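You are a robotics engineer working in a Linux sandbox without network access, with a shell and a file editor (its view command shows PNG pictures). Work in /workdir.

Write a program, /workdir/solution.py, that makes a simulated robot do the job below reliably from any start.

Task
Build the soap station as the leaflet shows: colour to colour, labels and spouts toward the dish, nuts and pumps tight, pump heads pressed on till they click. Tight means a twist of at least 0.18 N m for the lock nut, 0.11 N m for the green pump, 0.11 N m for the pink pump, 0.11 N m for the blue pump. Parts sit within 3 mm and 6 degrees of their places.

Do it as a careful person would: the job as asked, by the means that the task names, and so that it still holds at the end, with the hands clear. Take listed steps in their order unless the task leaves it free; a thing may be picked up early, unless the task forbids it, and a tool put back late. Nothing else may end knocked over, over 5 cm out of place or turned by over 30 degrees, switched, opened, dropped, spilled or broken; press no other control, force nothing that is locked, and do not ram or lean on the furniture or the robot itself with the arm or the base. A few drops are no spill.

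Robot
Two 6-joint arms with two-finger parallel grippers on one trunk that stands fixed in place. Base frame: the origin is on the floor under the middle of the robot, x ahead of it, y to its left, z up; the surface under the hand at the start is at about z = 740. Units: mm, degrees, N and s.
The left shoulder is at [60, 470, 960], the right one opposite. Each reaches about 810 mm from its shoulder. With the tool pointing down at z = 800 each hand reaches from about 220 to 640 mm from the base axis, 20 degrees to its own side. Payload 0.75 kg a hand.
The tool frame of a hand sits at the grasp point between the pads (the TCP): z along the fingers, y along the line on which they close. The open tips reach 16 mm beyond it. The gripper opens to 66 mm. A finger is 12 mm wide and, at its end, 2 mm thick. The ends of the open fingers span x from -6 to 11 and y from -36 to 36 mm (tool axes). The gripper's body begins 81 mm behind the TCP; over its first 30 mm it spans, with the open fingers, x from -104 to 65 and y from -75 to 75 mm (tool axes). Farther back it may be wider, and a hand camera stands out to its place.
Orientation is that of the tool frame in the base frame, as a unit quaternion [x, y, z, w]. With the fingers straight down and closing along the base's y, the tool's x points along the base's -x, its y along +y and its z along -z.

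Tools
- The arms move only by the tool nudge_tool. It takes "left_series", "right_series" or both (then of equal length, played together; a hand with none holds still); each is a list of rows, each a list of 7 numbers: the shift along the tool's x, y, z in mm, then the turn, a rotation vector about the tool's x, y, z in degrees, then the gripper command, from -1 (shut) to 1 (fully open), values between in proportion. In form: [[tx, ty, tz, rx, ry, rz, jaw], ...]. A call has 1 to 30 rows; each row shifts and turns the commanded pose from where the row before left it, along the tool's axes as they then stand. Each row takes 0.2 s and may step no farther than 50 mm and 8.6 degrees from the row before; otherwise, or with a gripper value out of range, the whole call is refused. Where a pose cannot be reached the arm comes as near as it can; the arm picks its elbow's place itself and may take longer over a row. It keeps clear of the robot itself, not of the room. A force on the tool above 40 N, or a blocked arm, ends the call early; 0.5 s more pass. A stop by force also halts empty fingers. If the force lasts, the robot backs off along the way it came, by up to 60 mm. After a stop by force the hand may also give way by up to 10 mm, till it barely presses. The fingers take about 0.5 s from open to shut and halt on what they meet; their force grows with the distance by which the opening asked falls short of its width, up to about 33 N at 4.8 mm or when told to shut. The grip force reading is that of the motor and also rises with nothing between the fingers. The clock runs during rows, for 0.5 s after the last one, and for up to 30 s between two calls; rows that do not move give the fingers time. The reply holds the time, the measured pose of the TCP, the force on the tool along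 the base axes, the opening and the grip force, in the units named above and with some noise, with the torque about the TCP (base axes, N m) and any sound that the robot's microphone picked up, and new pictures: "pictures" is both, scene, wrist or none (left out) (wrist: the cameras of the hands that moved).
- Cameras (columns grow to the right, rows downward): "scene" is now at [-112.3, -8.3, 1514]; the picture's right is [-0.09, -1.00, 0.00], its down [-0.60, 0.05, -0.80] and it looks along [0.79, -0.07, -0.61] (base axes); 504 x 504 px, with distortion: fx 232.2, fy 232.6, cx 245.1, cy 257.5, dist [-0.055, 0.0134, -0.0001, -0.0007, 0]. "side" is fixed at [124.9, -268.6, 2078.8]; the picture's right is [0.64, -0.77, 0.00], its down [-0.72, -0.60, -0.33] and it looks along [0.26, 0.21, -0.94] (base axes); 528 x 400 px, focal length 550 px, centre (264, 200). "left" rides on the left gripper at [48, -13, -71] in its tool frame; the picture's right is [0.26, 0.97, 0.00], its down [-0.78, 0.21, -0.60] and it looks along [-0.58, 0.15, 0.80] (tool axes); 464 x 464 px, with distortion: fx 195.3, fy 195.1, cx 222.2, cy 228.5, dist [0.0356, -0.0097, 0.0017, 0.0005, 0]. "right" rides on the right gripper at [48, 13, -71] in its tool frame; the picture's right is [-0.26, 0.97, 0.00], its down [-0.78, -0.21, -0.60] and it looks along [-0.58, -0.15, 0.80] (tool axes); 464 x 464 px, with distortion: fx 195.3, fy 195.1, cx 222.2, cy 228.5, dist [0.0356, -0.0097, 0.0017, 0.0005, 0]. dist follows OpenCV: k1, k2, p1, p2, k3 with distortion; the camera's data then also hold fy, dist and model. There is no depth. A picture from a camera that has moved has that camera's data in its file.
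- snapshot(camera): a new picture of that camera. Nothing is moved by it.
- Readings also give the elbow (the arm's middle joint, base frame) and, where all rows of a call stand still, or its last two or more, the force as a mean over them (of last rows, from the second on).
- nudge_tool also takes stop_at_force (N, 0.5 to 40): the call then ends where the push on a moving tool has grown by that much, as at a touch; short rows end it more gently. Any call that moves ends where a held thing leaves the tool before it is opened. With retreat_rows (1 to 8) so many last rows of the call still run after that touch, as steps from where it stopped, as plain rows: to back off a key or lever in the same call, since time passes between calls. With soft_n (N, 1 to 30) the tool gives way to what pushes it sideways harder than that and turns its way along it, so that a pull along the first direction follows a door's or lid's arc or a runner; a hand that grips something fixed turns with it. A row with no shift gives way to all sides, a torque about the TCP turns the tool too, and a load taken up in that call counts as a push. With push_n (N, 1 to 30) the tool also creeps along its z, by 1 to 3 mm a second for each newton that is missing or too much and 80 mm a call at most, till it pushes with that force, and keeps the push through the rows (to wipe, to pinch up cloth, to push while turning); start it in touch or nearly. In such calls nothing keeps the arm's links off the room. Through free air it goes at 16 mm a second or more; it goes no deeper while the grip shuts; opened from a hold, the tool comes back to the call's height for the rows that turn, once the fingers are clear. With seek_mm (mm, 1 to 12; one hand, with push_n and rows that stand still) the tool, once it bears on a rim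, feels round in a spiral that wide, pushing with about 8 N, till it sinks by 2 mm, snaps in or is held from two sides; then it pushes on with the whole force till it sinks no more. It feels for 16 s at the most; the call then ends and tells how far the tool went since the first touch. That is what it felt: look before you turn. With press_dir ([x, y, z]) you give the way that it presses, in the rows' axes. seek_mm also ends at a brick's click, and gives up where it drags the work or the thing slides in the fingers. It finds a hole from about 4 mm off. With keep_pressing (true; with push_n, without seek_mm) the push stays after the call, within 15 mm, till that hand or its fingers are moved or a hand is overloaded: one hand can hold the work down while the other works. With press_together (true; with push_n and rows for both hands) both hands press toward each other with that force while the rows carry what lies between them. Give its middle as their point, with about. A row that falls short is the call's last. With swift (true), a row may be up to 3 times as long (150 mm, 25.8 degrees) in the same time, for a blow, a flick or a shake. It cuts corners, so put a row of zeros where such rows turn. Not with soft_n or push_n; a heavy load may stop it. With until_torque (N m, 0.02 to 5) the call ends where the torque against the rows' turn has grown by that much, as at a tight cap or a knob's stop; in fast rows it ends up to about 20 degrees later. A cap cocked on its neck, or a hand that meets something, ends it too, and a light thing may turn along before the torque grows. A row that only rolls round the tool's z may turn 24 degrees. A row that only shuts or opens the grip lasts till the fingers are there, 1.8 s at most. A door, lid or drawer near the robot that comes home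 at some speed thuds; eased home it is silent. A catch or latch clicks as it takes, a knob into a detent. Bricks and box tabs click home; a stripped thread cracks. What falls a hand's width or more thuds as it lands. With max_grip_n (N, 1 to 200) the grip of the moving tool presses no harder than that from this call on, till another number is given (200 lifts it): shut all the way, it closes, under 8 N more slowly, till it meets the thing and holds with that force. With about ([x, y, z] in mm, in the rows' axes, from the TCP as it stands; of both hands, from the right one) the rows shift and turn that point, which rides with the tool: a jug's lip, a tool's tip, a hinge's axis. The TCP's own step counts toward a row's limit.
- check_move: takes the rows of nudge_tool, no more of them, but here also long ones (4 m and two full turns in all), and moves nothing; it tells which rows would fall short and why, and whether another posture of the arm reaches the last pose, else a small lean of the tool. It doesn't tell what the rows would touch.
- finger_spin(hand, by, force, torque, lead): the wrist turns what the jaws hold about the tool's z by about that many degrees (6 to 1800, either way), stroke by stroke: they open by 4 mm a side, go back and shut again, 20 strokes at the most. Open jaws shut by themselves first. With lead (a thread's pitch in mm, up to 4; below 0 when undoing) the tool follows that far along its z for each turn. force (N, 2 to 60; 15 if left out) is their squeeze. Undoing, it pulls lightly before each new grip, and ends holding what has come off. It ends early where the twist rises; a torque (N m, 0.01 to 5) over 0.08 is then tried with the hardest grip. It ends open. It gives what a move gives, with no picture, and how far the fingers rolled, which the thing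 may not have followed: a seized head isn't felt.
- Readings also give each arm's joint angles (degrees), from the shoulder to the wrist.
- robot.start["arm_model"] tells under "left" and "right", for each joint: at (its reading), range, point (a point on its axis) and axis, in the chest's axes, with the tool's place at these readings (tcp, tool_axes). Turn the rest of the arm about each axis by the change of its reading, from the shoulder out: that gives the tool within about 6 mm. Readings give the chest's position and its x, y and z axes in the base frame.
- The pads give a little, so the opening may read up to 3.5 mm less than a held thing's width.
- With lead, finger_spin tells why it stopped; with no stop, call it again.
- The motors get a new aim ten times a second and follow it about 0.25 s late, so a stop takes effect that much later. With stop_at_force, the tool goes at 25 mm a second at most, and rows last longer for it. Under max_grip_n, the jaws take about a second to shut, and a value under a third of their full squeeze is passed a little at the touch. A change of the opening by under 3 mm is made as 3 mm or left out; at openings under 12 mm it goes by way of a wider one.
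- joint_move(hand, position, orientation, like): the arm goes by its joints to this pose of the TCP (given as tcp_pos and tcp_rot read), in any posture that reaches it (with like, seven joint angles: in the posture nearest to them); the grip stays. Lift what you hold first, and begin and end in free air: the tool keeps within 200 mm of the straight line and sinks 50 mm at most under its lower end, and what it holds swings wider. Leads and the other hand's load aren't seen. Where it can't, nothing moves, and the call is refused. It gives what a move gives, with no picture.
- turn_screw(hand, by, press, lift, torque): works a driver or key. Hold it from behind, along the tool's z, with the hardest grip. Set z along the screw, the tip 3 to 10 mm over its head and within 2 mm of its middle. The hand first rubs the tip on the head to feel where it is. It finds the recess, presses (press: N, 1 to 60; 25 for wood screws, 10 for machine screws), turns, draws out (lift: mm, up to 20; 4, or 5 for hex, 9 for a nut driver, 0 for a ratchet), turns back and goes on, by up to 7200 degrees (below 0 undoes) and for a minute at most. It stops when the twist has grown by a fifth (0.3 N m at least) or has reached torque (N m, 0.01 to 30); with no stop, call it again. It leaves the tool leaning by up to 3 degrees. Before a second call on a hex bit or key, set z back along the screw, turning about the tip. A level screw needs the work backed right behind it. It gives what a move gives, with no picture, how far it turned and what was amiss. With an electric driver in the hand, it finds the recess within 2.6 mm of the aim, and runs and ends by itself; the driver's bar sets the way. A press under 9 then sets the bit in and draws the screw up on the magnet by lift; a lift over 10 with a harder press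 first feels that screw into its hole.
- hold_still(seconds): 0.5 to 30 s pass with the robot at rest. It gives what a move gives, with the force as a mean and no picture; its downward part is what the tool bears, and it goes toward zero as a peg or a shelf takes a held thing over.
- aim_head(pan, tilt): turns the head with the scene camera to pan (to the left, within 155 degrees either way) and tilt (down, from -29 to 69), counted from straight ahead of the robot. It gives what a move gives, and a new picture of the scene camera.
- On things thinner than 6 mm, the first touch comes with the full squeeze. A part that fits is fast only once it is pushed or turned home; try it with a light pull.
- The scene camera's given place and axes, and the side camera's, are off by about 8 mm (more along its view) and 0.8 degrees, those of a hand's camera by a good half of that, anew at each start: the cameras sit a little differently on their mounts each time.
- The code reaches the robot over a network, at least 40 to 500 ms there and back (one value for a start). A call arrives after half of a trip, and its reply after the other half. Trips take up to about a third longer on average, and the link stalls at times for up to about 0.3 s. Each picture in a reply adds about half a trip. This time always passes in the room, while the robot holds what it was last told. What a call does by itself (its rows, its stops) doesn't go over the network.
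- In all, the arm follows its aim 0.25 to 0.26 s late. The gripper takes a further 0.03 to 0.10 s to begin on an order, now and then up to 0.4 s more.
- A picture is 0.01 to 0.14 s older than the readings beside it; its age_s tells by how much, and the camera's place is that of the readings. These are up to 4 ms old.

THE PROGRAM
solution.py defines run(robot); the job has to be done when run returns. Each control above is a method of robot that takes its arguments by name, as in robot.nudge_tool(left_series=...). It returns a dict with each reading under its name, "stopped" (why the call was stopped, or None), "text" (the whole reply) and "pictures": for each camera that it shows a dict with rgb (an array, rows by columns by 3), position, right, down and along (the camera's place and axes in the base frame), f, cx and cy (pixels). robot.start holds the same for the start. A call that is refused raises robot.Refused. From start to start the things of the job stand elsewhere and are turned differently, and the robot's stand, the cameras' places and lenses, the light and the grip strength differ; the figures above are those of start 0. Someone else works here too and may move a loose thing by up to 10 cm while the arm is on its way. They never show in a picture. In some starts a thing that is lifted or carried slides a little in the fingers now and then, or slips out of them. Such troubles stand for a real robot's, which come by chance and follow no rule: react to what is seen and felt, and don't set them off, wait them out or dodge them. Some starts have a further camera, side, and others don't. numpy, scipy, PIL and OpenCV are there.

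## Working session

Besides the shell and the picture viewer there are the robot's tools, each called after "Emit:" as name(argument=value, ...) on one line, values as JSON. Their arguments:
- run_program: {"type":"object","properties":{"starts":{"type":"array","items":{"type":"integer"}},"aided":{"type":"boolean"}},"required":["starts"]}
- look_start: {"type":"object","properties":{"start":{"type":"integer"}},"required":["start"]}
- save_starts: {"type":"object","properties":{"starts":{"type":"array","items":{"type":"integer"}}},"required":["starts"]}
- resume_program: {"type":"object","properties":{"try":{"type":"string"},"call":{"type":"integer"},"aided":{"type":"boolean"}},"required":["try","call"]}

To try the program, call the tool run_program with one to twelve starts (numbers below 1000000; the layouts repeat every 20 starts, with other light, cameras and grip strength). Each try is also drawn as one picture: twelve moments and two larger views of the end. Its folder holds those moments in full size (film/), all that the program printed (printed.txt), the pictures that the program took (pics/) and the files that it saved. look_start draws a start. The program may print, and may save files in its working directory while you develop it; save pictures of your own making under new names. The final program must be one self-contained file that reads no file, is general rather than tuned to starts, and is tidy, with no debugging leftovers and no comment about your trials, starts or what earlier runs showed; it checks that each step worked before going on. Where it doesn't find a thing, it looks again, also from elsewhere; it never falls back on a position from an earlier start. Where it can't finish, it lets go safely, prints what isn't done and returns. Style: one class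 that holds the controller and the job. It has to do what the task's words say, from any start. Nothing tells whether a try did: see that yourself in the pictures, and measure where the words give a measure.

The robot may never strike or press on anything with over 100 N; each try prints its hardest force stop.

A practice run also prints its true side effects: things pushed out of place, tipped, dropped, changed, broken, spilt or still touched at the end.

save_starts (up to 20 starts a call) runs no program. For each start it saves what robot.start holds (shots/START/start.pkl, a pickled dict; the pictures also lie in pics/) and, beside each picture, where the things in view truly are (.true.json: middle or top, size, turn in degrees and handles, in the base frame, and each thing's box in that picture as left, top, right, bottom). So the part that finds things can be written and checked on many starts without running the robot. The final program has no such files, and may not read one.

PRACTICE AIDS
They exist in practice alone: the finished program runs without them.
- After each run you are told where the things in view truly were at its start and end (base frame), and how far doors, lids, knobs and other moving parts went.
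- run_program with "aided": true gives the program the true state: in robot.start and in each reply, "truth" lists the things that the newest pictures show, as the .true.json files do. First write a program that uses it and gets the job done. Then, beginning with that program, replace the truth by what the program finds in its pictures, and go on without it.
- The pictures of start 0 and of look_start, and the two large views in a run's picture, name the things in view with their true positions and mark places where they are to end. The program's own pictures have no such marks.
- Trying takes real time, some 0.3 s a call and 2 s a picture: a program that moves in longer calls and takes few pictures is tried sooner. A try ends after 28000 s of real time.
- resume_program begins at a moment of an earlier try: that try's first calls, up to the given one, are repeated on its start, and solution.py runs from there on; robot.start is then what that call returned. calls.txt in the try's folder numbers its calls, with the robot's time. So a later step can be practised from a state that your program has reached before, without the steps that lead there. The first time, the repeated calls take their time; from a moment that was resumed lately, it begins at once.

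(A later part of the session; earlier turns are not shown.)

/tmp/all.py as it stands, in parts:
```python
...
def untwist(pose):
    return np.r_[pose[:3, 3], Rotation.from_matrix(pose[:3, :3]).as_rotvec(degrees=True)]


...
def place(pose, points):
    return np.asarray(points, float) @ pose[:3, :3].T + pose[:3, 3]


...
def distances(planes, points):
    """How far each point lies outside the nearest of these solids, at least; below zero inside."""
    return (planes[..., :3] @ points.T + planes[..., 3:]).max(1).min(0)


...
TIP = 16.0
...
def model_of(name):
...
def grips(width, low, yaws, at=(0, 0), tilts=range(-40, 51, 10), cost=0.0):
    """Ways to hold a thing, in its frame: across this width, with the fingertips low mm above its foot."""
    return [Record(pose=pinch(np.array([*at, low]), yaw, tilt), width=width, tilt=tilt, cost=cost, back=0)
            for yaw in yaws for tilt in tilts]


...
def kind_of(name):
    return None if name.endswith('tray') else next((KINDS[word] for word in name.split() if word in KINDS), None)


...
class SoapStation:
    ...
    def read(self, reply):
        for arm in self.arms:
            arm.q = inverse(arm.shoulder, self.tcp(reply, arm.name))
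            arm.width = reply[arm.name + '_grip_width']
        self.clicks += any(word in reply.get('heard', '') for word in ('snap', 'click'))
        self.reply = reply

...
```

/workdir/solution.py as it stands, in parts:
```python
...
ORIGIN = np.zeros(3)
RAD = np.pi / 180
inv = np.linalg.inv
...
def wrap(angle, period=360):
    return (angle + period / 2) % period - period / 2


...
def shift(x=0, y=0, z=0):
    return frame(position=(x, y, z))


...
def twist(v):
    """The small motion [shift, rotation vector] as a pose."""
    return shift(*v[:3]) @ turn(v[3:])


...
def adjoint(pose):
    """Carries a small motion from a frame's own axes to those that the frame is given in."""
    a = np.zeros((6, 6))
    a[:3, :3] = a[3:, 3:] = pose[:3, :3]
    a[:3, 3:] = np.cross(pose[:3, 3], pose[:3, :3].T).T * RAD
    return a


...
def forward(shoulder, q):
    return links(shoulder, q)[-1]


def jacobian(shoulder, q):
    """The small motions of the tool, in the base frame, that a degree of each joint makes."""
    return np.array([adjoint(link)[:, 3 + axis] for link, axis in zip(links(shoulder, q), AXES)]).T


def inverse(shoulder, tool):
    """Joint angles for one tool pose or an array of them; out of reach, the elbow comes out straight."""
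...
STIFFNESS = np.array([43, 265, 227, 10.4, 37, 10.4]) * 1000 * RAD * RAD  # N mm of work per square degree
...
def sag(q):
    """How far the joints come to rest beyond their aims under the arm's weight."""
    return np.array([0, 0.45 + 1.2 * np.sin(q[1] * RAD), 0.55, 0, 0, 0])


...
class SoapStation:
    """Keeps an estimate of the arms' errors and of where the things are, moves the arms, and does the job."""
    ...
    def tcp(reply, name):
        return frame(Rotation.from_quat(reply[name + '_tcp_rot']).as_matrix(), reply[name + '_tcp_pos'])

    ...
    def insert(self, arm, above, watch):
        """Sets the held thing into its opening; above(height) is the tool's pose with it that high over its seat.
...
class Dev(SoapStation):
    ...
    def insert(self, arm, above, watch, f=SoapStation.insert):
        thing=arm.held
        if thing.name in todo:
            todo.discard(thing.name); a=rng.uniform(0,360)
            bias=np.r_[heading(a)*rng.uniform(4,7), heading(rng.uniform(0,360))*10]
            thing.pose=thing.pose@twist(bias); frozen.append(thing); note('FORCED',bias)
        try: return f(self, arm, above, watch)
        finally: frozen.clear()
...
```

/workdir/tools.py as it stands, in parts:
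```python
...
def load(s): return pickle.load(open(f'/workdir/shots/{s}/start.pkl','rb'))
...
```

```bash
cd /workdir && grep -n "sought" runs/04[028]*/trace.txt | head -60; cat src/g_fasten.py
```

```text
runs/040_start243/trace.txt:92: 72  219.2 sought [ 2.63  0.61  1.42  1.53 -1.17  0.48]
runs/040_start243/trace.txt:107: 84  249.0 sought [ 0.87 -1.98  2.93  0.75 -1.14  0.25]
runs/040_start243/trace.txt:120: 96  273.1 sought [ 3.18  0.34 -0.46  0.01 -2.58 -0.12]
runs/040_start243/trace.txt:135:109  303.0 sought [ 0.56  0.09  3.72 -0.08 -1.86 -0.04]
runs/040_start249/trace.txt:96: 69  225.9 sought [-0.57 -1.14  5.09  1.04 -0.09  0.38]
runs/040_start249/trace.txt:108: 80  258.8 sought [ 0.43  0.06  7.08 -0.77 -0.51  0.84]
runs/040_start249/trace.txt:110: 82  278.5 sought [ 5.78 -0.52  6.67 -1.93 -1.69  0.13]
runs/040_start249/trace.txt:125: 95  314.4 sought [ 5.68 -0.83  3.37 -0.67 -3.78 -0.19]
runs/040_start249/trace.txt:140:109  353.5 sought [-10.72  -0.42   2.62   0.04   0.21   0.1 ]
runs/040_start249/trace.txt:143:112  373.7 sought [-12.16  -0.36   2.33   0.05   0.77   0.53]
runs/040_start252/trace.txt:81: 49  157.6 sought [ 2.93 -0.69  0.01  0.27 -0.51  0.27]
runs/040_start252/trace.txt:961:769 1523.9 sought [-1.09 -3.15  5.43 -0.29 -0.23  0.26]
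runs/040_start253/trace.txt:135:118  343.0 sought [ 2.83 -0.68 -0.24  0.71 -1.4   0.07]
runs/040_start253/trace.txt:150:133  383.9 sought [ 0.66  0.84 -1.15  0.26  0.62 -0.19]
runs/040_start253/trace.txt:902:718 1681.7 sought [ 0.06 -2.44  5.13  1.44 -1.2   0.8 ]
runs/040_start257/trace.txt:93: 67  230.7 sought [-5.84  2.02  4.68  0.06 -0.28 -2.7 ]
runs/040_start257/trace.txt:95: 69  250.9 sought [-4.43  9.19  3.49  1.94 -3.72 -3.17]
runs/040_start257/trace.txt:109: 81  278.4 sought [ 3.52 -1.09  4.41  0.58 -3.37  0.4 ]
runs/040_start257/trace.txt:111: 83  298.8 sought [10.52 -0.63  3.2   2.06 -6.37  1.26]
runs/040_start257/trace.txt:126: 95  327.2 sought [ 4.02  0.12  2.55 -0.13 -3.01 -0.09]
runs/040_start257/trace.txt:141:109  366.6 sought [-1.78 -2.1   1.88 -0.17 -1.85 -1.04]
runs/042_start261/trace.txt:98: 68  213.0 sought [ 3.08  0.01  0.81 -1.78  0.2   0.1 ]
runs/042_start261/trace.txt:113: 81  249.0 sought [ 2.5  -0.34  1.24 -0.67  0.39 -0.07]
runs/042_start264/trace.txt:125:109  339.0 sought [ 0.64  1.12 -0.63 -0.48 -3.21 -0.06]
runs/042_start269/trace.txt:96: 69  238.2 sought [ 1.71  1.03  2.38 -2.77 -3.93 -0.56]
runs/042_start271/trace.txt:94: 68  219.4 sought [ 1.    0.95  3.27 -0.12 -2.31  0.59]
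runs/042_start278/trace.txt:107: 90  283.0 sought [ 4.   -1.68  0.41 -0.19 -0.61  0.22]
runs/048_start332/trace.txt:83: 50  176.4 sought [ 2.77 -4.81  4.99 -0.18 -2.43  1.96]
runs/048_start332/trace.txt:85: 52  195.5 sought [ 1.18 -5.84  4.09 -1.59 -3.38  1.13]
runs/048_start332/trace.txt:99: 64  222.5 sought [ 3.97  0.04  1.94 -0.76 -1.91  0.5 ]
runs/048_start332/trace.txt:114: 77  253.6 sought [-3.4   1.49  4.32 -0.77 -1.67  0.73]
runs/048_start332/trace.txt:117: 79  267.5 sought [-1.34  0.55  4.26 -3.85 -4.87  0.48]
runs/048_start335/trace.txt:84: 52  186.7 sought [-2.52  0.05  0.44  1.1   0.72 -0.47]
runs/048_start335/trace.txt:97: 64  225.1 sought [-2.17  0.68  3.64 -0.95  1.53 -0.08]
runs/048_start335/trace.txt:889:695 1814.1 sought [  3.1  -10.86   9.34  -1.06   0.6   -0.09]
runs/048_start335/trace.txt:901:706 1849.6 sought [  5.08 -12.29  13.97  -0.76   0.18  -0.39]
runs/048_start335/trace.txt:950:751 1953.3 sought [ 4.66 -5.57  6.71 -0.21  0.85 -0.41]
runs/048_start335/trace.txt:981:782 2037.9 sought [-12.86  10.27   5.1   -0.51  -0.24  -0.13]
runs/048_start340/trace.txt:141:116  332.0 sought [-5.88 -0.45  0.65 -3.27  1.11  4.39]
runs/048_start340/trace.txt:157:132  373.1 sought [-6.26  0.17 -1.5  -0.56  0.6   1.  ]
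runs/048_start340/trace.txt:1050:838 1865.5 sought [-0.44  2.48 12.18 -1.07  0.82 -0.99]
runs/048_start340/trace.txt:1063:849 1898.2 sought [-2.93 -3.43  8.19 -1.33  1.95  0.05]
runs/048_start340/trace.txt:1066:851 1911.4 sought [-9.02 -6.51  6.9  -1.88  3.21 -0.56]
runs/048_start340/trace.txt:1080:863 1933.1 sought [-4.69 -5.92  8.54 -1.22  1.45  0.02]
runs/048_start340/trace.txt:1083:865 1945.1 sought [-13.37 -17.29 -12.7   -4.62   4.94   0.27]
runs/048_start340/trace.txt:1253:997 2325.9 sought [ 2.51 -0.06 10.57 -1.08  0.21 -0.02]
runs/048_start340/trace.txt:1256:999 2341.2 sought [ 2.94  0.24  1.26 -1.74  1.72 -0.71]
runs/048_start340/trace.txt:1282:1022 2404.2 sought [-2.8  -0.2  10.31  0.18 -0.2  -0.58]
runs/048_start340/trace.txt:1285:1024 2413.9 sought [ -9.02 -12.22   3.87  -1.48   1.53  -0.17]
runs/048_start340/trace.txt:1299:1037 2449.7 sought [ 4.38 -2.93  6.31  0.19  0.51 -0.42]
runs/048_start344/trace.txt:125:101  338.7 sought [-1.08  0.59 -0.7  -0.95 -2.03  0.09]
runs/048_start344/trace.txt:897:716 1843.8 sought [ 1.72 -6.02  5.44  1.52 -1.04  0.52]
runs/048_start344/trace.txt:901:719 1863.7 sought [ 0.85 -6.31  4.89  0.93 -1.85  0.56]
runs/048_start344/trace.txt:917:732 1894.5 sought [ 0.71 -5.2   4.96  0.83 -0.05  0.17]
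runs/048_start344/trace.txt:950:761 1971.7 sought [ 0.77 -0.4  12.18  0.33 -0.12 -0.23]
runs/048_start344/trace.txt:959:770 2004.1 sought [ 0.71 -0.41 12.    0.65 -0.7   0.83]
runs/048_start344/trace.txt:969:780 2038.2 sought [ 2.96  0.36 11.55  0.67 -0.23  0.83]
runs/048_start344/trace.txt:978:789 2070.4 sought [-1.5   1.34 11.57  0.56 -0.54  0.37]
runs/048_start349/trace.txt:101: 70  233.1 sought [ 1.39  0.56 -1.2  -0.67 -1.39  0.26]
runs/048_start349/trace.txt:1013:773 1743.8 sought [-11.53 -11.07  14.36  -2.27   2.83   0.67]
    # ------------------------------------------------------------ screwing and pressing

    def accesses(self, points, action):
        """The ways in which the fingertips may come down on each of these points, tilted away from a shoulder."""
        most, usual = (6, 3) if action == 'screw' else (30, 15)
        for arm, tilt in itertools.product(self.arms, np.linspace(0, most, 5)):
            outward = np.tile(np.eye(4), (len(points), 1, 1))
            outward[:, :3, :3] = Rotation.from_rotvec(np.outer(bearing((points - arm.shoulder).T) * RAD, Z)).as_matrix()
            outward[:, :3, 3] = points
            tools = outward @ pointing(ORIGIN, 0, tilt) @ shift(z=-TIP)
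            yield Record(arm=arm, tilt=tilt, tools=tools, cost=self.awkwardness(arm, tools, 10) + (tilt / usual) ** 2)

    def access(self, point, action):
        """The best arm for working down on a point, and its tool's pose, told from that point."""
        way = min(self.accesses(point[None], action), key=lambda way: way.cost[0])
        if way.cost[0] == np.inf:
            raise Trouble('no arm reaches that far')
        self.make_room(way.arm)
        return way.arm, shift(*-point) @ way.tools[0]

    def roll(self, arm, angle, step=24.0, look=False, **options):
        """Turns the last joint alone; tells the torque that it then bears, and whether it was stopped."""
        count, aim = int(abs(angle) / step) + 1, arm.aim + angle * np.eye(6)[5]
        view = self.nudge(arm, [[0, 0, 0, 0, 0, float(angle / count), arm.jaw]] * count, look, **options)
        torque = -np.dot(self.reply[arm.name + '_ft_torque'], self.tcp(self.reply, arm.name)[:3, 2])
        stopped, arm.aim = self.reply['stopped'], arm.q if self.reply['stopped'] else aim
        if stopped:
            view = self.play(arm, [np.r_[aim[:5], arm.q[5]]], look)
        note('roll', arm.q[5].round(1), 'torque %.3f' % torque, arm.width)
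        return Record(torque=torque * np.sign(angle), stopped=stopped, view=view)

    def screw(self, thing):
        """Runs a nut or pump down its thread by strokes of the wrist, and tightens it."""
        stand, kind = self.things['stand'], thing.kind
        arm, tool = self.access(place(self.pose_of(stand), (*thing.seat[:2, 3], BAR_TOP)), 'screw')
        width, watch, frictions = kind.grips[0].width, [stand, self.things['bar'], thing], [0.11]
        push, met = 0, thing.turned > 0.8 * kind.travel

        def goal(height=0.0):
            axis = place(self.pose_of(stand), (*thing.pose[:2, 3], BAR_TOP + 13))
            pose = shift(*axis + height * Z) @ tool @ shift(z=8.5 - 0.25 * angle_between(tool[:3, 2], -Z))
            return pose @ turn(Z, -STROKE / 2 - self.joints_for(arm, pose)[5]) @ shift(x=-1)

        arm.jaw = (width + 13) / 33 - 1
        self.watch(self.travel(arm, goal(55), look=True), *watch)
        self.steer(arm, lambda: goal(32), watch, tolerance=1.5)
        for _ in range(14):
            self.steer(arm, goal, watch, 8 * Z, tolerance=1.0, tries=3, leeway=9)
            self.level(arm, goal()[2, 3])
            self.set_jaws(arm, 0)
            note('stroke', _, arm.name, 'left', self.off_seat(thing)[:3], untwist(inv(goal()) @ self.pose_of(arm)), arm.width)
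            if abs(arm.width - width + 1) > 3:
                raise Trouble(f'the {thing.name} is not in the fingers')
            load = max(push, 2 * (thing.turned < 200))
            if load:
                self.lower(arm, 1, 3, load)
            yaw, thing.twist = yaw_of(self.pose_of(stand)), 0.0
            if met:
                self.tighten(arm, thing, np.mean(frictions))
            if thing.twist < 0.5 * kind.twist and arm.width > 15:
                met = self.run_down(arm, thing, frictions)
                if met:
                    self.tighten(arm, thing, np.mean(frictions))
            if load:
                self.relax(arm)
            self.set_jaws(arm, width + 13)
            self.loosen(thing.slot, (0, 0, 1.5, 0, 0, 0))
            to_go = max(1 - thing.turned / kind.travel, 0) * (thing.twist < 0.5 * kind.twist)
            thing.pose[2, 3] = thing.seat[2, 3] + kind.rest * to_go
            if self.tight(thing):
                self.watch(self.slide(arm, shift(z=40) @ self.pose_of(arm), 12, look=True), *watch)
                return
            if self.pose_of(arm)[2, 3] < goal(1)[2, 3]:
                self.slide(arm, shift(z=goal(3)[2, 3] - self.pose_of(arm)[2, 3]) @ self.pose_of(arm), 6)
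            back = self.roll(arm, -STROKE / 2 - arm.q[5], look=True)
            frictions.append(back.torque)
            self.watch(back.view, stand)
            if abs(wrap(yaw_of(self.pose_of(stand)) - yaw)) > 4:
                push = min(push + 5, 10)
        raise Trouble(f'the {thing.name} does not get tight')

    def run_down(self, arm, thing, frictions):
        """One stroke, slow and watched where the thread may end; tells whether it met more than friction."""
        stand = self.things['stand']
        yaw = yaw_of(self.pose_of(stand))
        while arm.q[5] < STROKE / 2 - 30:
            free, left, before = 0.8 * thing.kind.travel - thing.turned, STROKE / 2 - arm.q[5], arm.q[5]
            if free > 60:
                turned = self.roll(arm, min(free, left), 24, until_torque=0.07)
            else:
                turned = self.roll(arm, min(75, left), 10, look=True, until_torque=0.07)
                if not self.see(turned.view, stand).good or abs(wrap(yaw_of(self.pose_of(stand)) - yaw)) > 4:
                    turned.stopped = True
            thing.turned += arm.q[5] - before
            if turned.stopped or turned.torque > np.mean(frictions) + 0.12:
                return True
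            frictions.append(turned.torque - THREAD_DRAG)
        return False

    def tighten(self, arm, thing, friction):
        """Turns on by small steps while the twist rises, until it has clearly passed the one asked for."""
        twists = []
        while (len(twists) < 12 and thing.twist <= thing.kind.twist + 0.04
               and arm.q[5] < JOINT_HIGH[5] and arm.width > 15):
            twists.append(self.roll(arm, 2.5).torque - friction)
            surely = max(sum(twists[-count:]) / count - 2 * TORQUE_NOISE / np.sqrt(count) for count in (1, 2, 3))
            thing.twist = max(thing.twist, surely if surely > 0.06 else 0)
            if len(twists) >= 5 and surely < 0.02:
                break
        note('twist', thing.name, thing.twist)

    @staticmethod
    def tight(thing):
        return thing.twist > thing.kind.twist + 0.02

    def level(self, arm, height):
        """Brings the tool to within a little of a height."""
        for _ in range(3):
            excess = self.pose_of(arm)[2, 3] - height
            if -1.5 < excess < 2.5:
                break
            self.lower(arm, excess - 0.5)

    def bear_down(self, arm, thing, clicks):
        """Pushes down ever harder until it hears more than so many clicks or sinks too far; tells if it clicked."""
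        aim, lowest = arm.aim, self.pose_of(arm)[2, 3] - 2 * thing.kind.rest
        for force in range(4, 33, 4):
            if self.clicks > clicks or self.reply['stopped'] or self.pose_of(arm)[2, 3] < lowest:
                break
            self.play(arm, [aim + self.strain(arm, arm.q, -share * Z) for share in (force - 2, force)], may_stop=True)
            note('press', force, place(inv(self.pose_of(self.things['stand'])), place(self.pose_of(arm), TIP * Z)), self.reply[arm.name + '_force'])
        self.relax(arm)
        thing.clicked = self.clicks > clicks
        return thing.clicked

    def press(self, thing, again):
        """Presses a head down with the shut fingers until it clicks or, if pressed again, is found to be home."""
        stand = self.things['stand']
        watch = stand, self.things['bar'], thing

        def top():
            return place(self.pose_of(thing), thing.model.corners[:, 2].max() * Z)

        arm, tool = self.access(top(), 'press')
        arm.jaw = -1.0
        self.watch(self.travel(arm, shift(*top() + 30 * Z) @ tool, look=True), *watch)
        self.steer(arm, lambda: shift(*top() + 5 * Z) @ tool, watch, tolerance=1.0)
        clicks = self.clicks
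        self.lower(arm, place(self.pose_of(arm), TIP * Z)[2] - top()[2], 3, 2)
        self.bear_down(arm, thing, clicks)
        home = place(self.pose_of(stand) @ thing.seat, thing.model.corners)[:, 2].max()
        thing.clicked |= again and place(self.pose_of(arm), TIP * Z)[2] - home < 0.5 * thing.kind.rest
        if thing.clicked:
            thing.pose[2, 3] = thing.seat[2, 3]
        self.watch(self.slide(arm, shift(z=30) @ self.pose_of(arm), 8, look=True), *watch)
        if not thing.clicked:
            raise Trouble(f'the {thing.name} does not click')

    def align(self, thing):
        """Turns a head on its pump so that its spout points to the dish."""
        stand = self.things['stand']
        way = self.plan(thing, self.pose_of(thing), [self.pose_of(stand) @ thing.seat], self.arms)
        if way.cost == np.inf:
            raise Trouble(f'the {thing.name} cannot be gripped')
        self.make_room(way.arm)
        self.grasp(way.arm, thing, way.grip)
        axis, back = shift(*self.pose_of(thing)[:3, 3]), turn(Z, -yaw_of(thing.pose))
        self.slide(way.arm, axis @ back @ inv(axis) @ self.pose_of(way.arm), 4)
        self.watch(self.release(way.arm, thing, stand, thing.pose @ back, thing.kind.play), stand, thing)
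        note('aligned', self.off_seat(thing))
```

```bash
cd /workdir && cat > t65.py <<'E'
import sys,pickle,numpy as np,importlib.util,types
sys.path.insert(0,'/workdir')
import solution as S
sys.modules['__main__'].Record=S.Record
np.set_printoptions(precision=2,suppress=True,linewidth=220)
class U(pickle.Unpickler):
    def find_class(s,m,n):
        if n=='Record': return S.Record
        return super().find_class(m,n)
for spec in sys.argv[1:]:
    run,c=spec.split(':'); c=int(c)
    log=U(open(f'runs/{run}/log.pkl','rb')).load(); calls=log['calls']
    print('==',spec)
    for k in range(c-3,c+4):
        name,args,r=calls[k]
        side='left' if 'left_series' in args else 'right'
        rows=np.array(args[side+'_series'])
        sh=np.array([60.,470*(1 if side=='left' else -1),960])
        T=S.SoapStation.tcp(r,side); q=S.inverse(sh,T)
        mv=T[:3,:3]@rows[:,:3].sum(0)
        print(k+1,side[0],len(rows),'cmd',mv,'rot',T[:3,:3]@rows[:,3:6].sum(0),'tcp',T[:3,3],'q',q,'F',r[side+'_force'],'SEEK' if 'seek_mm' in args else '',r['stopped'] or '')
        if 'seek_mm' in args: print('     ',r['text'][:260].replace('\n',' | '))
E
python t65.py 048_start335:52 042_start261:68 040_start252:49 048_start344:101 042_start264:109
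```

```text
== 048_start335:52
50 r 5 cmd [-0.55  0.12 -0.22] rot [0.01 0.18 0.06] tcp [534.7   5.7 782.5] q [ 50.51  70.82  42.94 -32.22  36.83  54.4 ] F [-7.6, -9.4, 6.9]  
51 r 2 cmd [ 0.  0. -0.] rot [ 0. -0.  0.] tcp [535.    6.3 776.4] q [ 50.85  71.53  43.26 -35.26  35.9   56.96] F [3.7, 5.6, 1.7] SEEK stopped in row 2 (right hand): it sank and bears again, or is held from two sides; the commanded pose is now the measured one
      time_s: 184.9 | left_tcp_pos: [311.1, 519.4, 1029.3] | left_tcp_rot: [0.013, 1.0, 0.027, 0.008] | left_force: [-0.6, 0.4, -1.2] | left_mean force: [0.0, -0.17, -0.26] | left_ft_torque: [0.04, 0.0, -0.02] | left_grip_width: 65.9 | left_grip_force: 0.0 | left_joint angles: [-8.
52 r 4 cmd [ 4.95  5.94 22.25] rot [ 1.66 -1.35 -0.01] tcp [534.9   6.2 776.8] q [ 50.81  71.53  43.07 -34.75  36.19  56.59] F [1.1, 1.4, -8.3]  
53 r 5 cmd [ 0.74 -3.4   1.87] rot [ 0.99  1.8  -0.04] tcp [535.4   6.4 782.6] q [ 50.21  70.54  43.56 -31.37  35.48  54.42] F [5.9, 9.4, -6.8]  
54 r 4 cmd [-4.73  3.81 19.19] rot [-0.14 -0.86  0.85] tcp [537.6   8.4 807.7] q [ 50.19  67.99  44.09 -30.96  36.09  53.19] F [11.2, 13.2, -7.3]  
55 r 4 cmd [ -7.08  -5.1  -34.85] rot [-1.82  1.65 -0.32] tcp [532.9   6.  790.7] q [ 50.5   69.07  45.11 -32.53  35.35  55.05] F [-4.2, -5.2, 2.7]  
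56 r 2 cmd [-0.72 -0.7  -0.71] rot [-0.45  0.19  0.27] tcp [531.4   4.5 788.6] q [ 50.47  69.14  45.08 -31.69  35.95  54.33] F [-5.6, -8.0, 1.9]  
== 042_start261:68
66 r 6 cmd [0.14 0.01 0.07] rot [-0.27  0.06  0.49] tcp [405.4  26.2 781.3] q [56.13 69.85 36.99 -3.26 64.5  23.49] F [-5.6, -9.0, 8.8]  
67 r 2 cmd [0. 0. 0.] rot [0. 0. 0.] tcp [406.8  27.6 778.2] q [56.45 70.55 36.27 -4.45 64.37 24.1 ] F [-1.5, -0.9, 1.2] SEEK stopped in row 2 (right hand): it sank and bears again, or is held from two sides; the commanded pose is now the measured one
      time_s: 211.5 | left_tcp_pos: [306.8, 518.4, 1029.4] | left_tcp_rot: [-0.006, 0.999, 0.031, -0.006] | left_force: [1.9, -0.1, 1.6] | left_mean force: [1.89, -0.24, -0.02] | left_ft_torque: [-0.02, 0.12, 0.04] | left_grip_width: 65.9 | left_grip_force: 0.0 | left_joint angles:
68 r 4 cmd [ 4.26  6.36 19.85] rot [ 1.78 -1.17 -0.01] tcp [406.7  27.7 779.5] q [56.4  70.45 36.2  -4.25 64.54 23.86] F [4.9, 7.3, -7.6]  
69 r 5 cmd [ 1.71 -2.79  3.7 ] rot [ 1.77  1.03 -0.06] tcp [408.   30.9 792.7] q [55.91 68.13 38.4  -2.43 62.4  22.84] F [6.9, 11.3, -3.8]  
70 r 4 cmd [-0.51 -2.54 17.4 ] rot [ 0.1 -0.3 -0.5] tcp [406.7  27.4 808.2] q [55.84 65.83 39.87 -2.43 63.24 23.09] F [4.4, 7.0, -4.0]  
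71 r 4 cmd [ -6.62   2.19 -26.95] rot [-1.29  0.84  0.62] tcp [406.5  27.8 794.6] q [55.86 67.38 39.46 -2.41 62.51 23.15] F [-12.0, -16.3, 1.2]  
72 r 2 cmd [-3.13 -2.05 -0.64] rot [-0.67  0.84  0.57] tcp [404.9  27.  794.4] q [55.87 67.34 39.52 -2.13 62.91 22.57] F [-2.4, -2.8, 1.4]  
== 040_start252:49
47 r 6 cmd [-0.49  0.4   0.03] rot [-0.11  0.34  0.1 ] tcp [437.7  71.4 787. ] q [ 47.19  70.47  43.71  41.87  42.94 -63.68] F [-12.1, -12.3, 3.8]  
48 r 2 cmd [ 0. -0. -0.] rot [ 0.  0. -0.] tcp [438.4  73.3 780.8] q [ 47.2   71.49  43.14  42.79  42.38 -64.65] F [-1.4, -2.3, 2.4] SEEK stopped in row 2 (right hand): it sank and bears again, or is held from two sides; the commanded pose is now the measured one
      time_s: 156.2 | left_tcp_pos: [310.2, 516.6, 1031.3] | left_tcp_rot: [-0.002, 1.0, 0.024, -0.002] | left_force: [-0.4, -0.3, 0.3] | left_mean force: [0.38, 0.18, -0.04] | left_ft_torque: [0.01, -0.02, 0.02] | left_grip_width: 65.9 | left_grip_force: 0.0 | left_joint angles: [
49 r 4 cmd [ 5.1   5.49 21.76] rot [ 1.57 -1.46  0.  ] tcp [438.4  73.2 780.9] q [ 47.22  71.39  43.35  42.87  42.18 -64.71] F [11.2, 12.0, -9.4]  
50 r 4 cmd [-0.39  2.39  6.98] rot [-0.5  -1.27  0.08] tcp [443.5  76.1 796.4] q [ 47.39  69.95  43.29  41.43  41.43 -63.88] F [8.1, 8.4, -5.8]  
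51 r 4 cmd [ 1.19 -7.16 13.77] rot [ 0.18  0.89 -0.77] tcp [440.4  74.  811. ] q [ 47.39  67.62  45.07  41.38  42.01 -63.35] F [13.2, 15.1, -6.4]  
52 r 4 cmd [ -3.61  -2.65 -28.3 ] rot [-1.39  1.67 -0.  ] tcp [437.7  72.7 797.5] q [ 47.41  69.    44.73  41.63  42.26 -63.16] F [-11.9, -11.8, 3.6]  
53 r 2 cmd [-0.64 -2.07 -1.69] rot [-0.77  0.1   0.17] tcp [437.2  70.9 796.2] q [ 47.39  69.08  44.47  40.59  42.96 -62.74] F [-12.8, -12.2, 3.5]  
== 048_start344:101
99 r 6 cmd [ 0.03 -0.09 -0.53] rot [-0.02  0.01 -0.04] tcp [312.2 113.9 779.7] q [ 61.6   67.22  47.12  23.7   44.11 -46.25] F [0.4, 1.6, 4.0]  
100 r 2 cmd [0. 0. 0.] rot [-0. -0.  0.] tcp [310.5 111.7 774.3] q [ 61.48  66.01  51.59  27.22  39.14 -50.67] F [6.0, 12.8, 7.4] SEEK 
      time_s: 336.9 | left_tcp_pos: [302.0, 511.6, 1033.0] | left_tcp_rot: [0.024, 0.999, 0.002, -0.024] | left_force: [0.6, 0.6, -0.2] | left_mean force: [1.08, 0.26, -0.33] | left_ft_torque: [-0.02, -0.03, -0.05] | left_grip_width: 65.9 | left_grip_force: 0.0 | left_joint angles:
101 r 4 cmd [ 3.75  7.06 20.42] rot [ 1.84 -1.    0.01] tcp [309.9 110.9 774. ] q [ 61.54  65.95  51.63  26.81  39.36 -50.36] F [4.3, 11.0, -3.0]  
102 r 6 cmd [ -3.2   -3.58 -11.84] rot [-3.82  0.89  0.28] tcp [310.2 109.1 775.1] q [ 61.7   66.9   48.42  23.1   43.79 -46.15] F [-7.7, -10.4, 6.5]  
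103 r 2 cmd [ 0. -0.  0.] rot [0. 0. 0.] tcp [309.2 108.6 774.6] q [ 61.77  66.9   48.45  22.96  44.   -46.13] F [-4.7, -7.6, 1.0]  
104 r 6 cmd [ 3.49  5.94 63.49] rot [ 1.16 -0.77 -0.31] tcp [313.2 100.7 809.8] q [ 61.3   62.99  48.44  20.19  48.98 -42.65] F [0.5, 0.7, -5.6]  
105 r 25 cmd [-471.55 -389.61  361.17] rot [-25.32  25.24 -91.9 ] tcp [ 300.8 -510.4 1032.4] q [ -8.27  -9.   104.77  -1.53  86.1   -7.23] F [9.0, 0.1, 2.0]  
== 042_start264:109
107 r 6 cmd [-0.51 -0.18 -0.4 ] rot [-0.05  0.14  0.04] tcp [312.5 122.  777.2] q [ 62.73  68.47  44.89  19.92  43.44 -39.92] F [-2.2, -5.6, 7.5]  
108 r 2 cmd [ 0. -0. -0.] rot [ 0.  0. -0.] tcp [310.2 120.1 773.3] q [ 62.37  66.75  50.54  25.46  37.28 -45.74] F [-0.5, -10.0, 10.9] SEEK 
      time_s: 337.3 | left_tcp_pos: [301.9, 512.7, 1033.0] | left_tcp_rot: [0.023, 0.999, 0.001, -0.024] | left_force: [0.8, 0.2, -0.2] | left_mean force: [1.0, 0.23, -0.22] | left_ft_torque: [-0.02, -0.04, -0.05] | left_grip_width: 65.9 | left_grip_force: 0.1 | left_joint angles: 
109 r 4 cmd [ 3.66  7.04 20.8 ] rot [ 1.86 -0.98  0.  ] tcp [310.2 120.  773.3] q [ 62.41  66.73  50.54  25.19  37.28 -45.43] F [7.5, 9.7, 0.4]  
110 r 6 cmd [ -2.86  -2.52 -11.57] rot [-4.75  0.51  0.17] tcp [311.1 120.6 773.5] q [ 62.86  68.5   45.53  19.74  42.91 -39.76] F [-2.7, -12.9, 8.3]  
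111 r 2 cmd [-0. -0. -0.] rot [-0. -0. -0.] tcp [306.9 120.9 773.3] q [ 63.19  68.45  45.55  19.67  43.36 -39.65] F [-1.7, -9.6, 10.4]  
112 r 6 cmd [ 4.12  7.09 63.16] rot [ 1.53 -0.67 -0.46] tcp [296.4 121.2 804.5] q [ 64.13  65.19  45.28  17.82  47.82 -36.45] F [-0.7, -2.8, -4.5]  
113 r 27 cmd [-452.7  -441.82  367.14] rot [-26.36  25.99 -88.98] tcp [ 303.9 -504.7 1030.7] q [ -6.65  -8.16 104.41  -1.79  86.2   -6.72] F [7.1, -0.1, 2.8]  
```

```bash
cd /workdir && cat > t66.py <<'E'
import sys,pickle,glob,numpy as np
sys.path.insert(0,'/workdir')
import solution as S
from solution import *
np.set_printoptions(precision=2,suppress=True,linewidth=220)
class U(pickle.Unpickler):
    def find_class(s,m,n):
        if n=='Record': return S.Record
        return super().find_class(m,n)
def est(r,side):
    sh=np.array([60.,470*(1 if side=='left' else -1),960])
    T=SoapStation.tcp(r,side); q=inverse(sh,T)
    motion=adjoint(inv(shift(*forward(ORIGIN,q)[:3,3])))@jacobian(ORIGIN,q)
    lead=motion.T@np.r_[-np.array(r[side+'_force']),-1000*RAD*np.array(r[side+'_ft_torque'])]/STIFFNESS
    return q,lead
res=[];sk={}
for f in sorted(glob.glob('runs/04[028]*/log.pkl')):
    calls=U(open(f,'rb')).load()['calls']
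    for k in range(1,len(calls)):
        name,args,r=calls[k]; p=calls[k-1][2]
        if name!='nudge_tool' or not isinstance(r,dict) or not isinstance(p,dict): continue
        side='left' if 'left_series' in args else 'right'
        q,lead=est(r,side)
        if 'seek_mm' in args or r['stopped']:
            key=('seek ' if 'seek_mm' in args else 'torq ' if 'until_torque' in args else 'move ')+str(r['stopped'])[28:70]
            sk.setdefault(key,[]).append(np.r_[lead-sag(q),sag(q)[1]]); continue
        if k%5: continue
        q0,lead0=est(p,side)
        at=forward(ORIGIN,q0-sag(q0)+lead0)
        for row in args[side+'_series']: at=at@twist(np.array(row[:6]))
        a=inverse(ORIGIN,at); e=wrap(a-(q-sag(q)+lead))
        if np.abs(np.array(args[side+'_series'])[:,:3].sum(0)).max()<60: res.append(np.r_[e,lead-lead0])
res=np.array(res); print(len(res),'median abs resid',np.median(np.abs(res[:,:6]),0),'change',np.median(np.abs(res[:,6:]),0))
for j in range(6):
    m=np.abs(res[:,j])<3; print(j,np.polyfit(res[m,6+j],res[m,j],1))
for key,v in sk.items(): v=np.array(v); print(key,len(v),'aim-q mean',v.mean(0),'sd',v.std(0))
E
time python t66.py
```

```text
3736 median abs resid [0.38 0.2  0.33 0.73 0.87 0.32] change [0.4  0.21 0.31 0.75 0.94 0.34]
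0 [-0.85  0.  ]
1 [ 0.03 -0.05]
2 [-0.68  0.01]
3 [-0.94  0.  ]
4 [-0.92  0.  ]
5 [-0.59 -0.01]
seek ): it sank and bears again, or is held fro 18 aim-q mean [-0.26 -1.38 -0.42  0.13  0.31  0.05  1.56] sd [0.88 0.24 0.44 0.72 1.59 0.37 0.04]
torq ): the torque grew by the amount asked; th 11 aim-q mean [-0.08 -1.18 -0.3  -0.76  0.61 -1.14  1.37] sd [0.36 0.18 0.33 0.77 1.06 0.56 0.08]
torq : the torque grew by the amount asked; the 39 aim-q mean [ 0.01 -1.29 -0.58 -0.58 -0.11 -0.7   1.27] sd [0.36 0.2  0.27 0.82 0.92 0.59 0.14]
seek  51 aim-q mean [ 0.11 -0.42  0.23 -0.83  0.94  0.05  1.37] sd [1.61 0.31 0.66 3.16 2.63 0.84 0.16]
move : the force on the tool passed its limit a 12 aim-q mean [ 0.2  -0.85 -0.31  0.    0.35 -0.09  1.04] sd [0.2  0.21 0.29 0.72 0.76 0.14 0.12]
move ): the held thing left the tool; the comma 7 aim-q mean [ 0.49 -1.24 -0.28  0.56  0.91  0.01  1.33] sd [1.11 0.23 0.27 0.54 0.99 0.21 0.14]
torq ): the held thing left the tool; the comma 2 aim-q mean [-0.16 -1.31 -0.54 -0.65  0.29 -0.5   1.31] sd [0.05 0.08 0.51 0.04 1.81 0.19 0.1 ]
torq : the held thing left the tool; the comman 1 aim-q mean [-0.23 -1.24 -0.48 -0.86  0.42 -0.1   1.21] sd [0. 0. 0. 0. 0. 0. 0.]
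move : the held thing left the tool; the comman 1 aim-q mean [-0.35 -1.2  -0.46 -0.22  0.53 -0.09  1.15] sd [0. 0. 0. 0. 0. 0. 0.]
seek : it sank and bears again, or is held from 10 aim-q mean [-0.04 -1.18 -0.39 -0.47  0.32 -0.    1.26] sd [0.47 0.34 0.42 0.91 1.73 0.15 0.24]
real	0m19.698s
user	0m15.722s
sys	0m1.489s
```

```bash
cd /workdir && cat > t67.py <<'E'
exec(open('t66.py').read().split('res=[]')[0])
out={}
for f in sorted(glob.glob('runs/04[0268]*/log.pkl')):
    calls=U(open(f,'rb')).load()['calls']
    for k in range(1,len(calls)-8):
        name,args,r=calls[k]
        if name!='nudge_tool' or not isinstance(r,dict): continue
        side='left' if 'left_series' in args else 'right'
        if 'seek_mm' in args or r['stopped']:
            key=('seek ' if 'seek_mm' in args else 'torq ' if 'until_torque' in args else 'move ')+str(r['stopped']).split(': ')[-1][:25]
            try:
                s=[est(calls[j][2],side) for j in range(k-1,k+7)]
            except Exception: continue
            out.setdefault(key,[]).append([[l[1] for q,l in s],[calls[j][2][side+'_tcp_pos'][2]-r[side+'_tcp_pos'][2] for j in range(k-1,k+7)]])
for key,v in out.items():
    v=np.array(v); print(key,len(v)); print('   lead2 med',np.median(v[:,0],0),'\n   dz med',np.median(v[:,1],0),'\n   dz 80%',np.percentile(v[:,1],80,axis=0))
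E
time python t67.py
```

```text
seek it sank and bears again,  28
   lead2 med [ 0.52  0.12 -0.76 -0.23 -0.22 -0.    0.03  0.13] 
   dz med [ 6.1   0.    1.9  11.1  28.15 15.8  14.95 11.8 ] 
   dz 80% [ 7.48  0.    3.96 15.14 30.56 19.78 20.08 17.02]
torq the torque grew by the am 50
   lead2 med [ 0.01 -0.01 -0.9  -0.92 -0.52 -0.56 -0.12 -0.  ] 
   dz med [ 0.2   0.    0.2   0.35  1.   51.65 58.6  63.65] 
   dz 80% [  0.5    0.     0.42   0.7    7.84  59.32 114.54 139.92]
seek None 51
   lead2 med [ 0.66  0.95 -0.02 -0.08  0.11 -0.16  0.04  0.02] 
   dz med [1.2 0.  0.1 1.  1.2 4.4 4.1 3.8] 
   dz 80% [ 3.7  0.   0.5  9.2  6.3 30.6 57.5 57.1]
move the force on the tool pas 11
   lead2 med [ 0.16  0.25 -0.38 -0.36 -0.32 -0.26 -0.15 -0.04] 
   dz med [ 11.7   0.    2.1  57.7  58.  176.  160.  156.6] 
   dz 80% [ 13.6   0.    2.6  58.6  58.9 188.3 184.4 202.2]
move the held thing left the t 8
   lead2 med [-0.02  0.07 -0.59 -0.68 -0.62  0.03 -0.01 -0.01] 
   dz med [ -0.35   0.     2.3    2.75  74.25 237.7  237.35 237.15] 
   dz 80% [  2.1    0.     3.28   5.    87.82 256.6  256.04 255.94]
torq the held thing left the t 3
   lead2 med [ 0.08 -0.03 -0.7  -0.46 -0.27  0.06 -0.06  0.22] 
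   dz med [-0.3  0.   3.   4.2  6.8 10.8 11.   1.7] 
   dz 80% [-0.12  0.    3.84  6.72  9.14 11.76 12.32  3.98]
real	0m4.496s
user	0m3.141s
sys	0m0.718s
```

```bash
cd /workdir && cat > t68.py <<'E'
exec(open('t66.py').read().split('def est')[0])
n=0
for f in sorted(glob.glob('runs/04[0268]*/log.pkl')):
    log=U(open(f,'rb')).load()
    for t in log['fits']:
        kind=kind_of(t['name']) if t['name']!='fingers' else None
        if not kind or not t['good']: continue
        if not any(-4.5<t['width']-g.width<2 for g in (*kind.grips[:1],*kind.makeshifts[::40])): continue
        m=model_of(t['name']); w=t['width']/2
        pads=np.array(list(itertools.product((-5,0,5),(-w,0,w),(TIP,TIP-7,TIP-14))))
        g=[distances(m.planes,place(inv(t['mount']@p),pads)).min() for p in (t['expected'],t['pose'])]
        if g[0]<12:
            n+=1
            if g[1]>1.0: print(f.split('/')[1],t['call'],t['name'],'w %.1f gaps %.1f %.1f share %.2f'%(t['width'],*g,t['share']),untwist(inv(t['expected'])@t['pose']).round(0))
print(n)
E
time python t68.py | tail -70; grep -n "def distances" -A8 src/*.py; grep -n "self.see(\|self.slack(\|self.watch(" src/g_s*.py
```

```text
048_start344 427 bar w 37.4 gaps 1.9 2.0 share 0.61 [-1. -0. -0.  0. -0. -0.]
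048_start344 429 bar w 37.4 gaps 2.6 2.7 share 0.63 [-0.  0. -0.  0. -0. -0.]
048_start344 430 bar w 37.4 gaps 3.0 2.9 share 0.55 [-0.  0.  0.  0. -0. -0.]
048_start344 449 bar w 37.4 gaps 4.2 3.8 share 0.77 [ 0.  1.  0. -0.  0.  0.]
048_start344 458 bar w 37.7 gaps 1.0 1.0 share 0.78 [ 0. -0. -0.  0.  0. -0.]
048_start344 460 bar w 37.7 gaps 2.9 3.1 share 0.77 [-0.  0. -0.  0. -0.  0.]
048_start344 469 bar w 37.4 gaps 9.9 9.6 share 0.77 [ 0. -0.  0.  0.  0.  0.]
048_start344 478 bar w 37.4 gaps 3.8 3.9 share 0.78 [-0. -0. -0.  0. -0.  0.]
048_start344 494 bar w 37.4 gaps 3.8 3.9 share 0.79 [-0. -0. -0.  0. -0.  0.]
048_start344 501 bar w 37.7 gaps 1.9 1.7 share 0.78 [-0. -0.  0.  0.  0. -0.]
048_start344 511 bar w 37.7 gaps 1.8 1.8 share 0.79 [ 0. -0. -0.  0. -0.  0.]
048_start349 155 green bottle w 42.2 gaps 3.3 2.9 share 0.51 [ 0. -0.  0.  0.  0. -0.]
048_start349 176 pink bottle w 42.2 gaps 6.3 6.3 share 0.78 [-0. -0.  0.  0. -0. -0.]
048_start349 200 blue bottle w 42.2 gaps 7.9 7.9 share 0.82 [ 0. -0.  0.  0.  0. -0.]
048_start349 309 blue bottle w 42.2 gaps 5.9 5.9 share 0.79 [ 0. -0. -0. -0. -0.  0.]
048_start349 424 bar w 38.9 gaps 3.0 2.8 share 0.63 [ 0. -0.  0.  0.  0.  0.]
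048_start349 425 bar w 38.9 gaps 2.5 2.2 share 0.65 [ 0. -0.  0.  0.  0.  0.]
048_start349 426 bar w 38.9 gaps 2.1 2.0 share 0.67 [-0.  0.  0.  0. -0.  0.]
048_start349 436 bar w 37.7 gaps 2.9 3.0 share 0.65 [ 0.  0. -0.  0.  0. -0.]
048_start349 437 bar w 37.7 gaps 2.1 1.9 share 0.61 [-0.  0.  0. -0.  0. -0.]
048_start349 444 bar w 37.7 gaps 2.7 2.2 share 0.66 [ 0. -0.  0.  0.  0. -0.]
048_start349 451 bar w 37.4 gaps 2.1 2.0 share 0.64 [ 0. -0. -0.  0.  0. -0.]
048_start349 452 bar w 37.4 gaps 2.1 1.8 share 0.63 [ 0. -0.  0.  0.  0. -0.]
048_start349 459 bar w 37.7 gaps 1.8 1.6 share 0.64 [ 0.  0.  0.  0.  0. -0.]
048_start349 460 bar w 37.7 gaps 1.6 1.3 share 0.62 [ 0. -0.  0.  0.  0.  0.]
048_start349 467 bar w 37.4 gaps 2.0 2.0 share 0.65 [ 0.  0. -0.  0.  0. -0.]
048_start349 468 bar w 37.4 gaps 1.8 1.6 share 0.65 [ 0.  0.  0. -0.  0. -0.]
048_start349 475 bar w 37.7 gaps 2.7 2.6 share 0.61 [ 0.  0.  0.  0.  0. -0.]
048_start349 476 bar w 37.7 gaps 2.1 2.3 share 0.66 [-0. -0. -0.  0. -0. -0.]
048_start349 477 bar w 37.7 gaps 2.1 1.8 share 0.64 [ 0.  0.  0. -0.  0.  0.]
048_start349 487 bar w 37.7 gaps 1.8 1.7 share 0.67 [ 0.  0. -0.  0.  0. -0.]
048_start349 504 bar w 38.1 gaps 4.1 4.0 share 0.84 [ 1. -0.  0.  0.  0. -0.]
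048_start349 505 bar w 38.1 gaps 3.8 3.6 share 0.85 [ 0. -0.  0.  0. -0. -0.]
048_start349 514 bar w 37.4 gaps 3.0 3.0 share 0.84 [ 0. -0.  0.  0.  0. -0.]
048_start349 521 bar w 37.4 gaps 3.3 3.4 share 0.87 [ 0. -0.  0.  0.  0. -0.]
048_start349 522 bar w 37.4 gaps 2.9 2.8 share 0.86 [ 0.  0.  0.  0. -0. -0.]
048_start349 529 bar w 37.7 gaps 1.2 1.4 share 0.86 [ 0.  0. -0. -0.  0. -0.]
048_start349 538 bar w 37.4 gaps 2.3 2.0 share 0.86 [-0. -0.  0.  0. -0.  0.]
048_start349 545 bar w 37.4 gaps 1.2 1.2 share 0.87 [ 0.  0.  0.  0.  0. -0.]
048_start349 547 bar w 37.4 gaps 4.5 4.4 share 0.91 [-0. -0.  0.  0. -0.  0.]
048_start349 553 bar w 37.7 gaps 3.2 3.1 share 0.68 [-0. -0.  0.  0. -0. -0.]
048_start349 554 bar w 37.7 gaps 2.6 2.6 share 0.86 [-0.  0. -0. -0. -0.  0.]
048_start349 555 bar w 37.7 gaps 2.1 2.0 share 0.87 [ 0. -0.  0.  0.  0.  0.]
048_start349 565 bar w 37.4 gaps 4.0 3.8 share 0.74 [-0.  0.  0. -0. -0. -0.]
048_start355 141 green bottle w 42.0 gaps 5.3 5.3 share 0.82 [-0. -0. -0.  0. -0.  0.]
048_start355 164 pink bottle w 42.0 gaps 7.1 7.2 share 0.83 [ 0.  0. -0.  0. -0. -0.]
048_start355 312 bar w 37.8 gaps 2.6 2.5 share 0.70 [ 0.  0.  0. -0. -0.  0.]
048_start355 313 bar w 37.8 gaps 2.9 2.8 share 0.71 [ 0. -0.  0. -0. -0.  0.]
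048_start355 314 bar w 37.8 gaps 3.8 3.6 share 0.70 [ 0. -0.  0. -0. -0.  0.]
048_start355 332 bar w 37.8 gaps 7.5 7.2 share 0.75 [-0.  0.  0.  0. -0.  0.]
048_start355 345 bar w 37.8 gaps 3.8 3.7 share 0.72 [ 0. -0.  0.  0.  0.  0.]
048_start355 346 bar w 37.8 gaps 4.8 4.4 share 0.72 [-0. -0.  0.  0.  0.  0.]
048_start355 352 bar w 37.2 gaps 3.5 3.2 share 0.72 [ 0. -0.  0.  0.  0.  0.]
048_start355 353 bar w 37.2 gaps 3.4 3.3 share 0.72 [0. 0. 0. 0. 0. 0.]
048_start355 362 bar w 37.8 gaps 2.2 1.8 share 0.70 [-0. -0.  0.  0.  0.  0.]
048_start355 374 bar w 37.4 gaps 5.2 5.1 share 0.73 [ 0. -0.  0.  0.  0. -0.]
048_start355 376 bar w 37.4 gaps 4.7 4.5 share 0.71 [ 0. -0.  0.  0.  0. -0.]
048_start355 391 bar w 38.6 gaps 2.2 2.4 share 0.61 [ 0.  0. -0. -0. -0. -0.]
048_start355 402 bar w 37.6 gaps 4.5 4.7 share 0.59 [-0.  0. -0. -0. -0. -0.]
048_start355 403 bar w 37.6 gaps 5.1 5.1 share 0.60 [ 0.  0.  0. -0. -0. -0.]
048_start355 410 bar w 37.8 gaps 3.7 3.8 share 0.63 [ 0.  0. -0. -0. -0. -0.]
048_start355 411 bar w 37.8 gaps 3.7 3.8 share 0.62 [-0.  0. -0. -0. -0. -0.]
048_start355 418 bar w 37.2 gaps 3.6 3.6 share 0.61 [-0.  0. -0. -0. -0. -0.]
048_start355 425 bar w 37.8 gaps 2.7 2.7 share 0.63 [-0.  0.  0. -0. -0. -0.]
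048_start355 432 bar w 37.8 gaps 2.4 2.5 share 0.64 [ 0.  0. -0. -0.  0. -0.]
048_start355 439 bar w 37.4 gaps 2.9 2.8 share 0.59 [-0. -0. -0.  0.  0.  0.]
048_start355 440 bar w 37.4 gaps 2.4 2.3 share 0.65 [-0.  0.  0. -0.  0.  0.]
048_start355 441 bar w 37.4 gaps 2.1 2.1 share 0.60 [ 0.  0. -0. -0.  0. -0.]
048_start355 451 bar w 37.8 gaps 3.6 3.7 share 0.65 [-0.  0. -0. -0.  0. -0.]
3220
src/b_vision.py:91:def distances(planes, points):
src/b_vision.py-92-    """How far each point lies outside the nearest of these solids, at least; below zero inside."""
src/b_vision.py-93-    return (planes[..., :3] @ points.T + planes[..., 3:]).max(1).min(0)
src/b_vision.py-94-
src/b_vision.py-95-
src/b_vision.py-96-def hidden(planes, points, eye, grow=-1.2):
src/b_vision.py-97-    """Which of the points lie behind one of these solids, seen from the eye."""
src/b_vision.py-98-    start = planes[..., :3] @ points.T + planes[..., 3:] - grow
src/b_vision.py-99-    fall = start - (planes[..., :3] @ eye + planes[..., 3] - grow)[..., None] + 1e-9
src/g_stand.py:165:        self.see(self.rise(arm, 70, look=True), stand)
src/g_survey.py:137:            fit = self.see(view, thing, 0.5 if thing.kind else 0.6)
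src/g_survey.py:173:                fits.append(self.see(view, stand, 0.65, fixed=True))
src/g_survey.py:201:                self.see(view, stand, 0.65, fixed=True)
real	0m4.322s
user	0m3.335s
sys	0m0.492s
```

```bash
cd /workdir && sed -i 's/if g\[0\]<12:/if g[0]<1 and not (t["name"]=="bar" and g[0]>0):/; s/if g\[1\]>1.0:/if g[1]>0.0 or norm(untwist(inv(t["expected"])@t["pose"])[:3])>6:/' t68.py && python t68.py | awk '{print}' | tail -60; sed -n 1,143p src/c_things.py | grep -n "dish\|grid" 
```

```text
040_start249 60 dish w 43.0 gaps -8.0 -7.2 share 0.96 [ 6. -1.  2. -0. -1. -0.]
040_start249 88 dish w 43.0 gaps -6.7 -7.6 share 0.88 [-12.   0.  -1.  -0.   3.   0.]
040_start250 1343 bar w 37.2 gaps -0.1 0.0 share 0.63 [-0.  0. -0. -0.  0. -0.]
042_start260 130 green bottle w 42.0 gaps 0.4 0.3 share 0.57 [-0. -0.  0. -0.  0. -0.]
042_start264 420 bar w 37.2 gaps -0.3 0.2 share 0.76 [-0. -0. -0.  0. -0.  0.]
042_start270 361 bar w 37.7 gaps -0.0 0.0 share 0.76 [ 0. -0.  0.  0.  0. -0.]
042_start271 682 green pump w 13.2 gaps -1.9 -2.6 share 0.76 [ 10.  -1.   1.  -2. -23.   0.]
048_start332 82 dish w 42.9 gaps -7.0 8.7 share 0.75 [  5.   1. -16.   1.   4.   1.]
048_start340 104 dish w 42.8 gaps -5.5 -0.1 share 0.88 [-4.  0. -5. -0. -0. -0.]
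048_start344 492 bar w 37.4 gaps -0.2 0.0 share 0.76 [ 0. -0.  0.  0.  0.  0.]
048_start344 796 pink head w 21.8 gaps -5.7 -4.4 share 0.50 [-2. -5. 11.  3. -3. -3.]
048_start349 260 blue bottle w 20.7 gaps -9.7 -9.7 share 0.52 [-3. -6.  1. -4.  2. -7.]
048_start349 281 blue bottle w 20.4 gaps -9.7 -9.1 share 0.50 [ 4.  3.  3.  0. -0.  0.]
048_start349 283 blue bottle w 20.4 gaps -9.1 -9.7 share 0.55 [ 6.  3. -2.  3. -6.  0.]
048_start349 293 blue bottle w 20.0 gaps -9.7 -9.4 share 0.52 [ -0. -11.   1.  -6.  -1.  -7.]
048_start349 317 blue bottle w 20.0 gaps -8.3 -9.8 share 0.75 [-20. -14.   4.  -7.  10.  -1.]
048_start349 319 blue bottle w 20.0 gaps -10.1 -8.7 share 0.81 [ 20.  14.   0.   8. -10.   1.]
048_start349 323 blue bottle w 20.0 gaps -8.5 -9.3 share 0.69 [-22. -15.   5.  -8.  11.  -1.]
048_start349 330 blue bottle w 20.0 gaps -9.3 -8.7 share 0.77 [ 19.  14.   1.   7. -10.  -0.]
048_start349 936 blue head w 21.5 gaps -6.8 -8.4 share 0.68 [-0.  8. -0. 15.  5. 10.]
048_start355 707 green head w 21.8 gaps -6.6 -6.2 share 0.81 [-3.  5.  5. -4. -3. -1.]
2224
45:def dish_model():
51:def grid_model():
142:    return {'stand': stand_model, 'dish': dish_model, 'grid': grid_model, 'bar': bar_model, 'nut': nut_model,
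```

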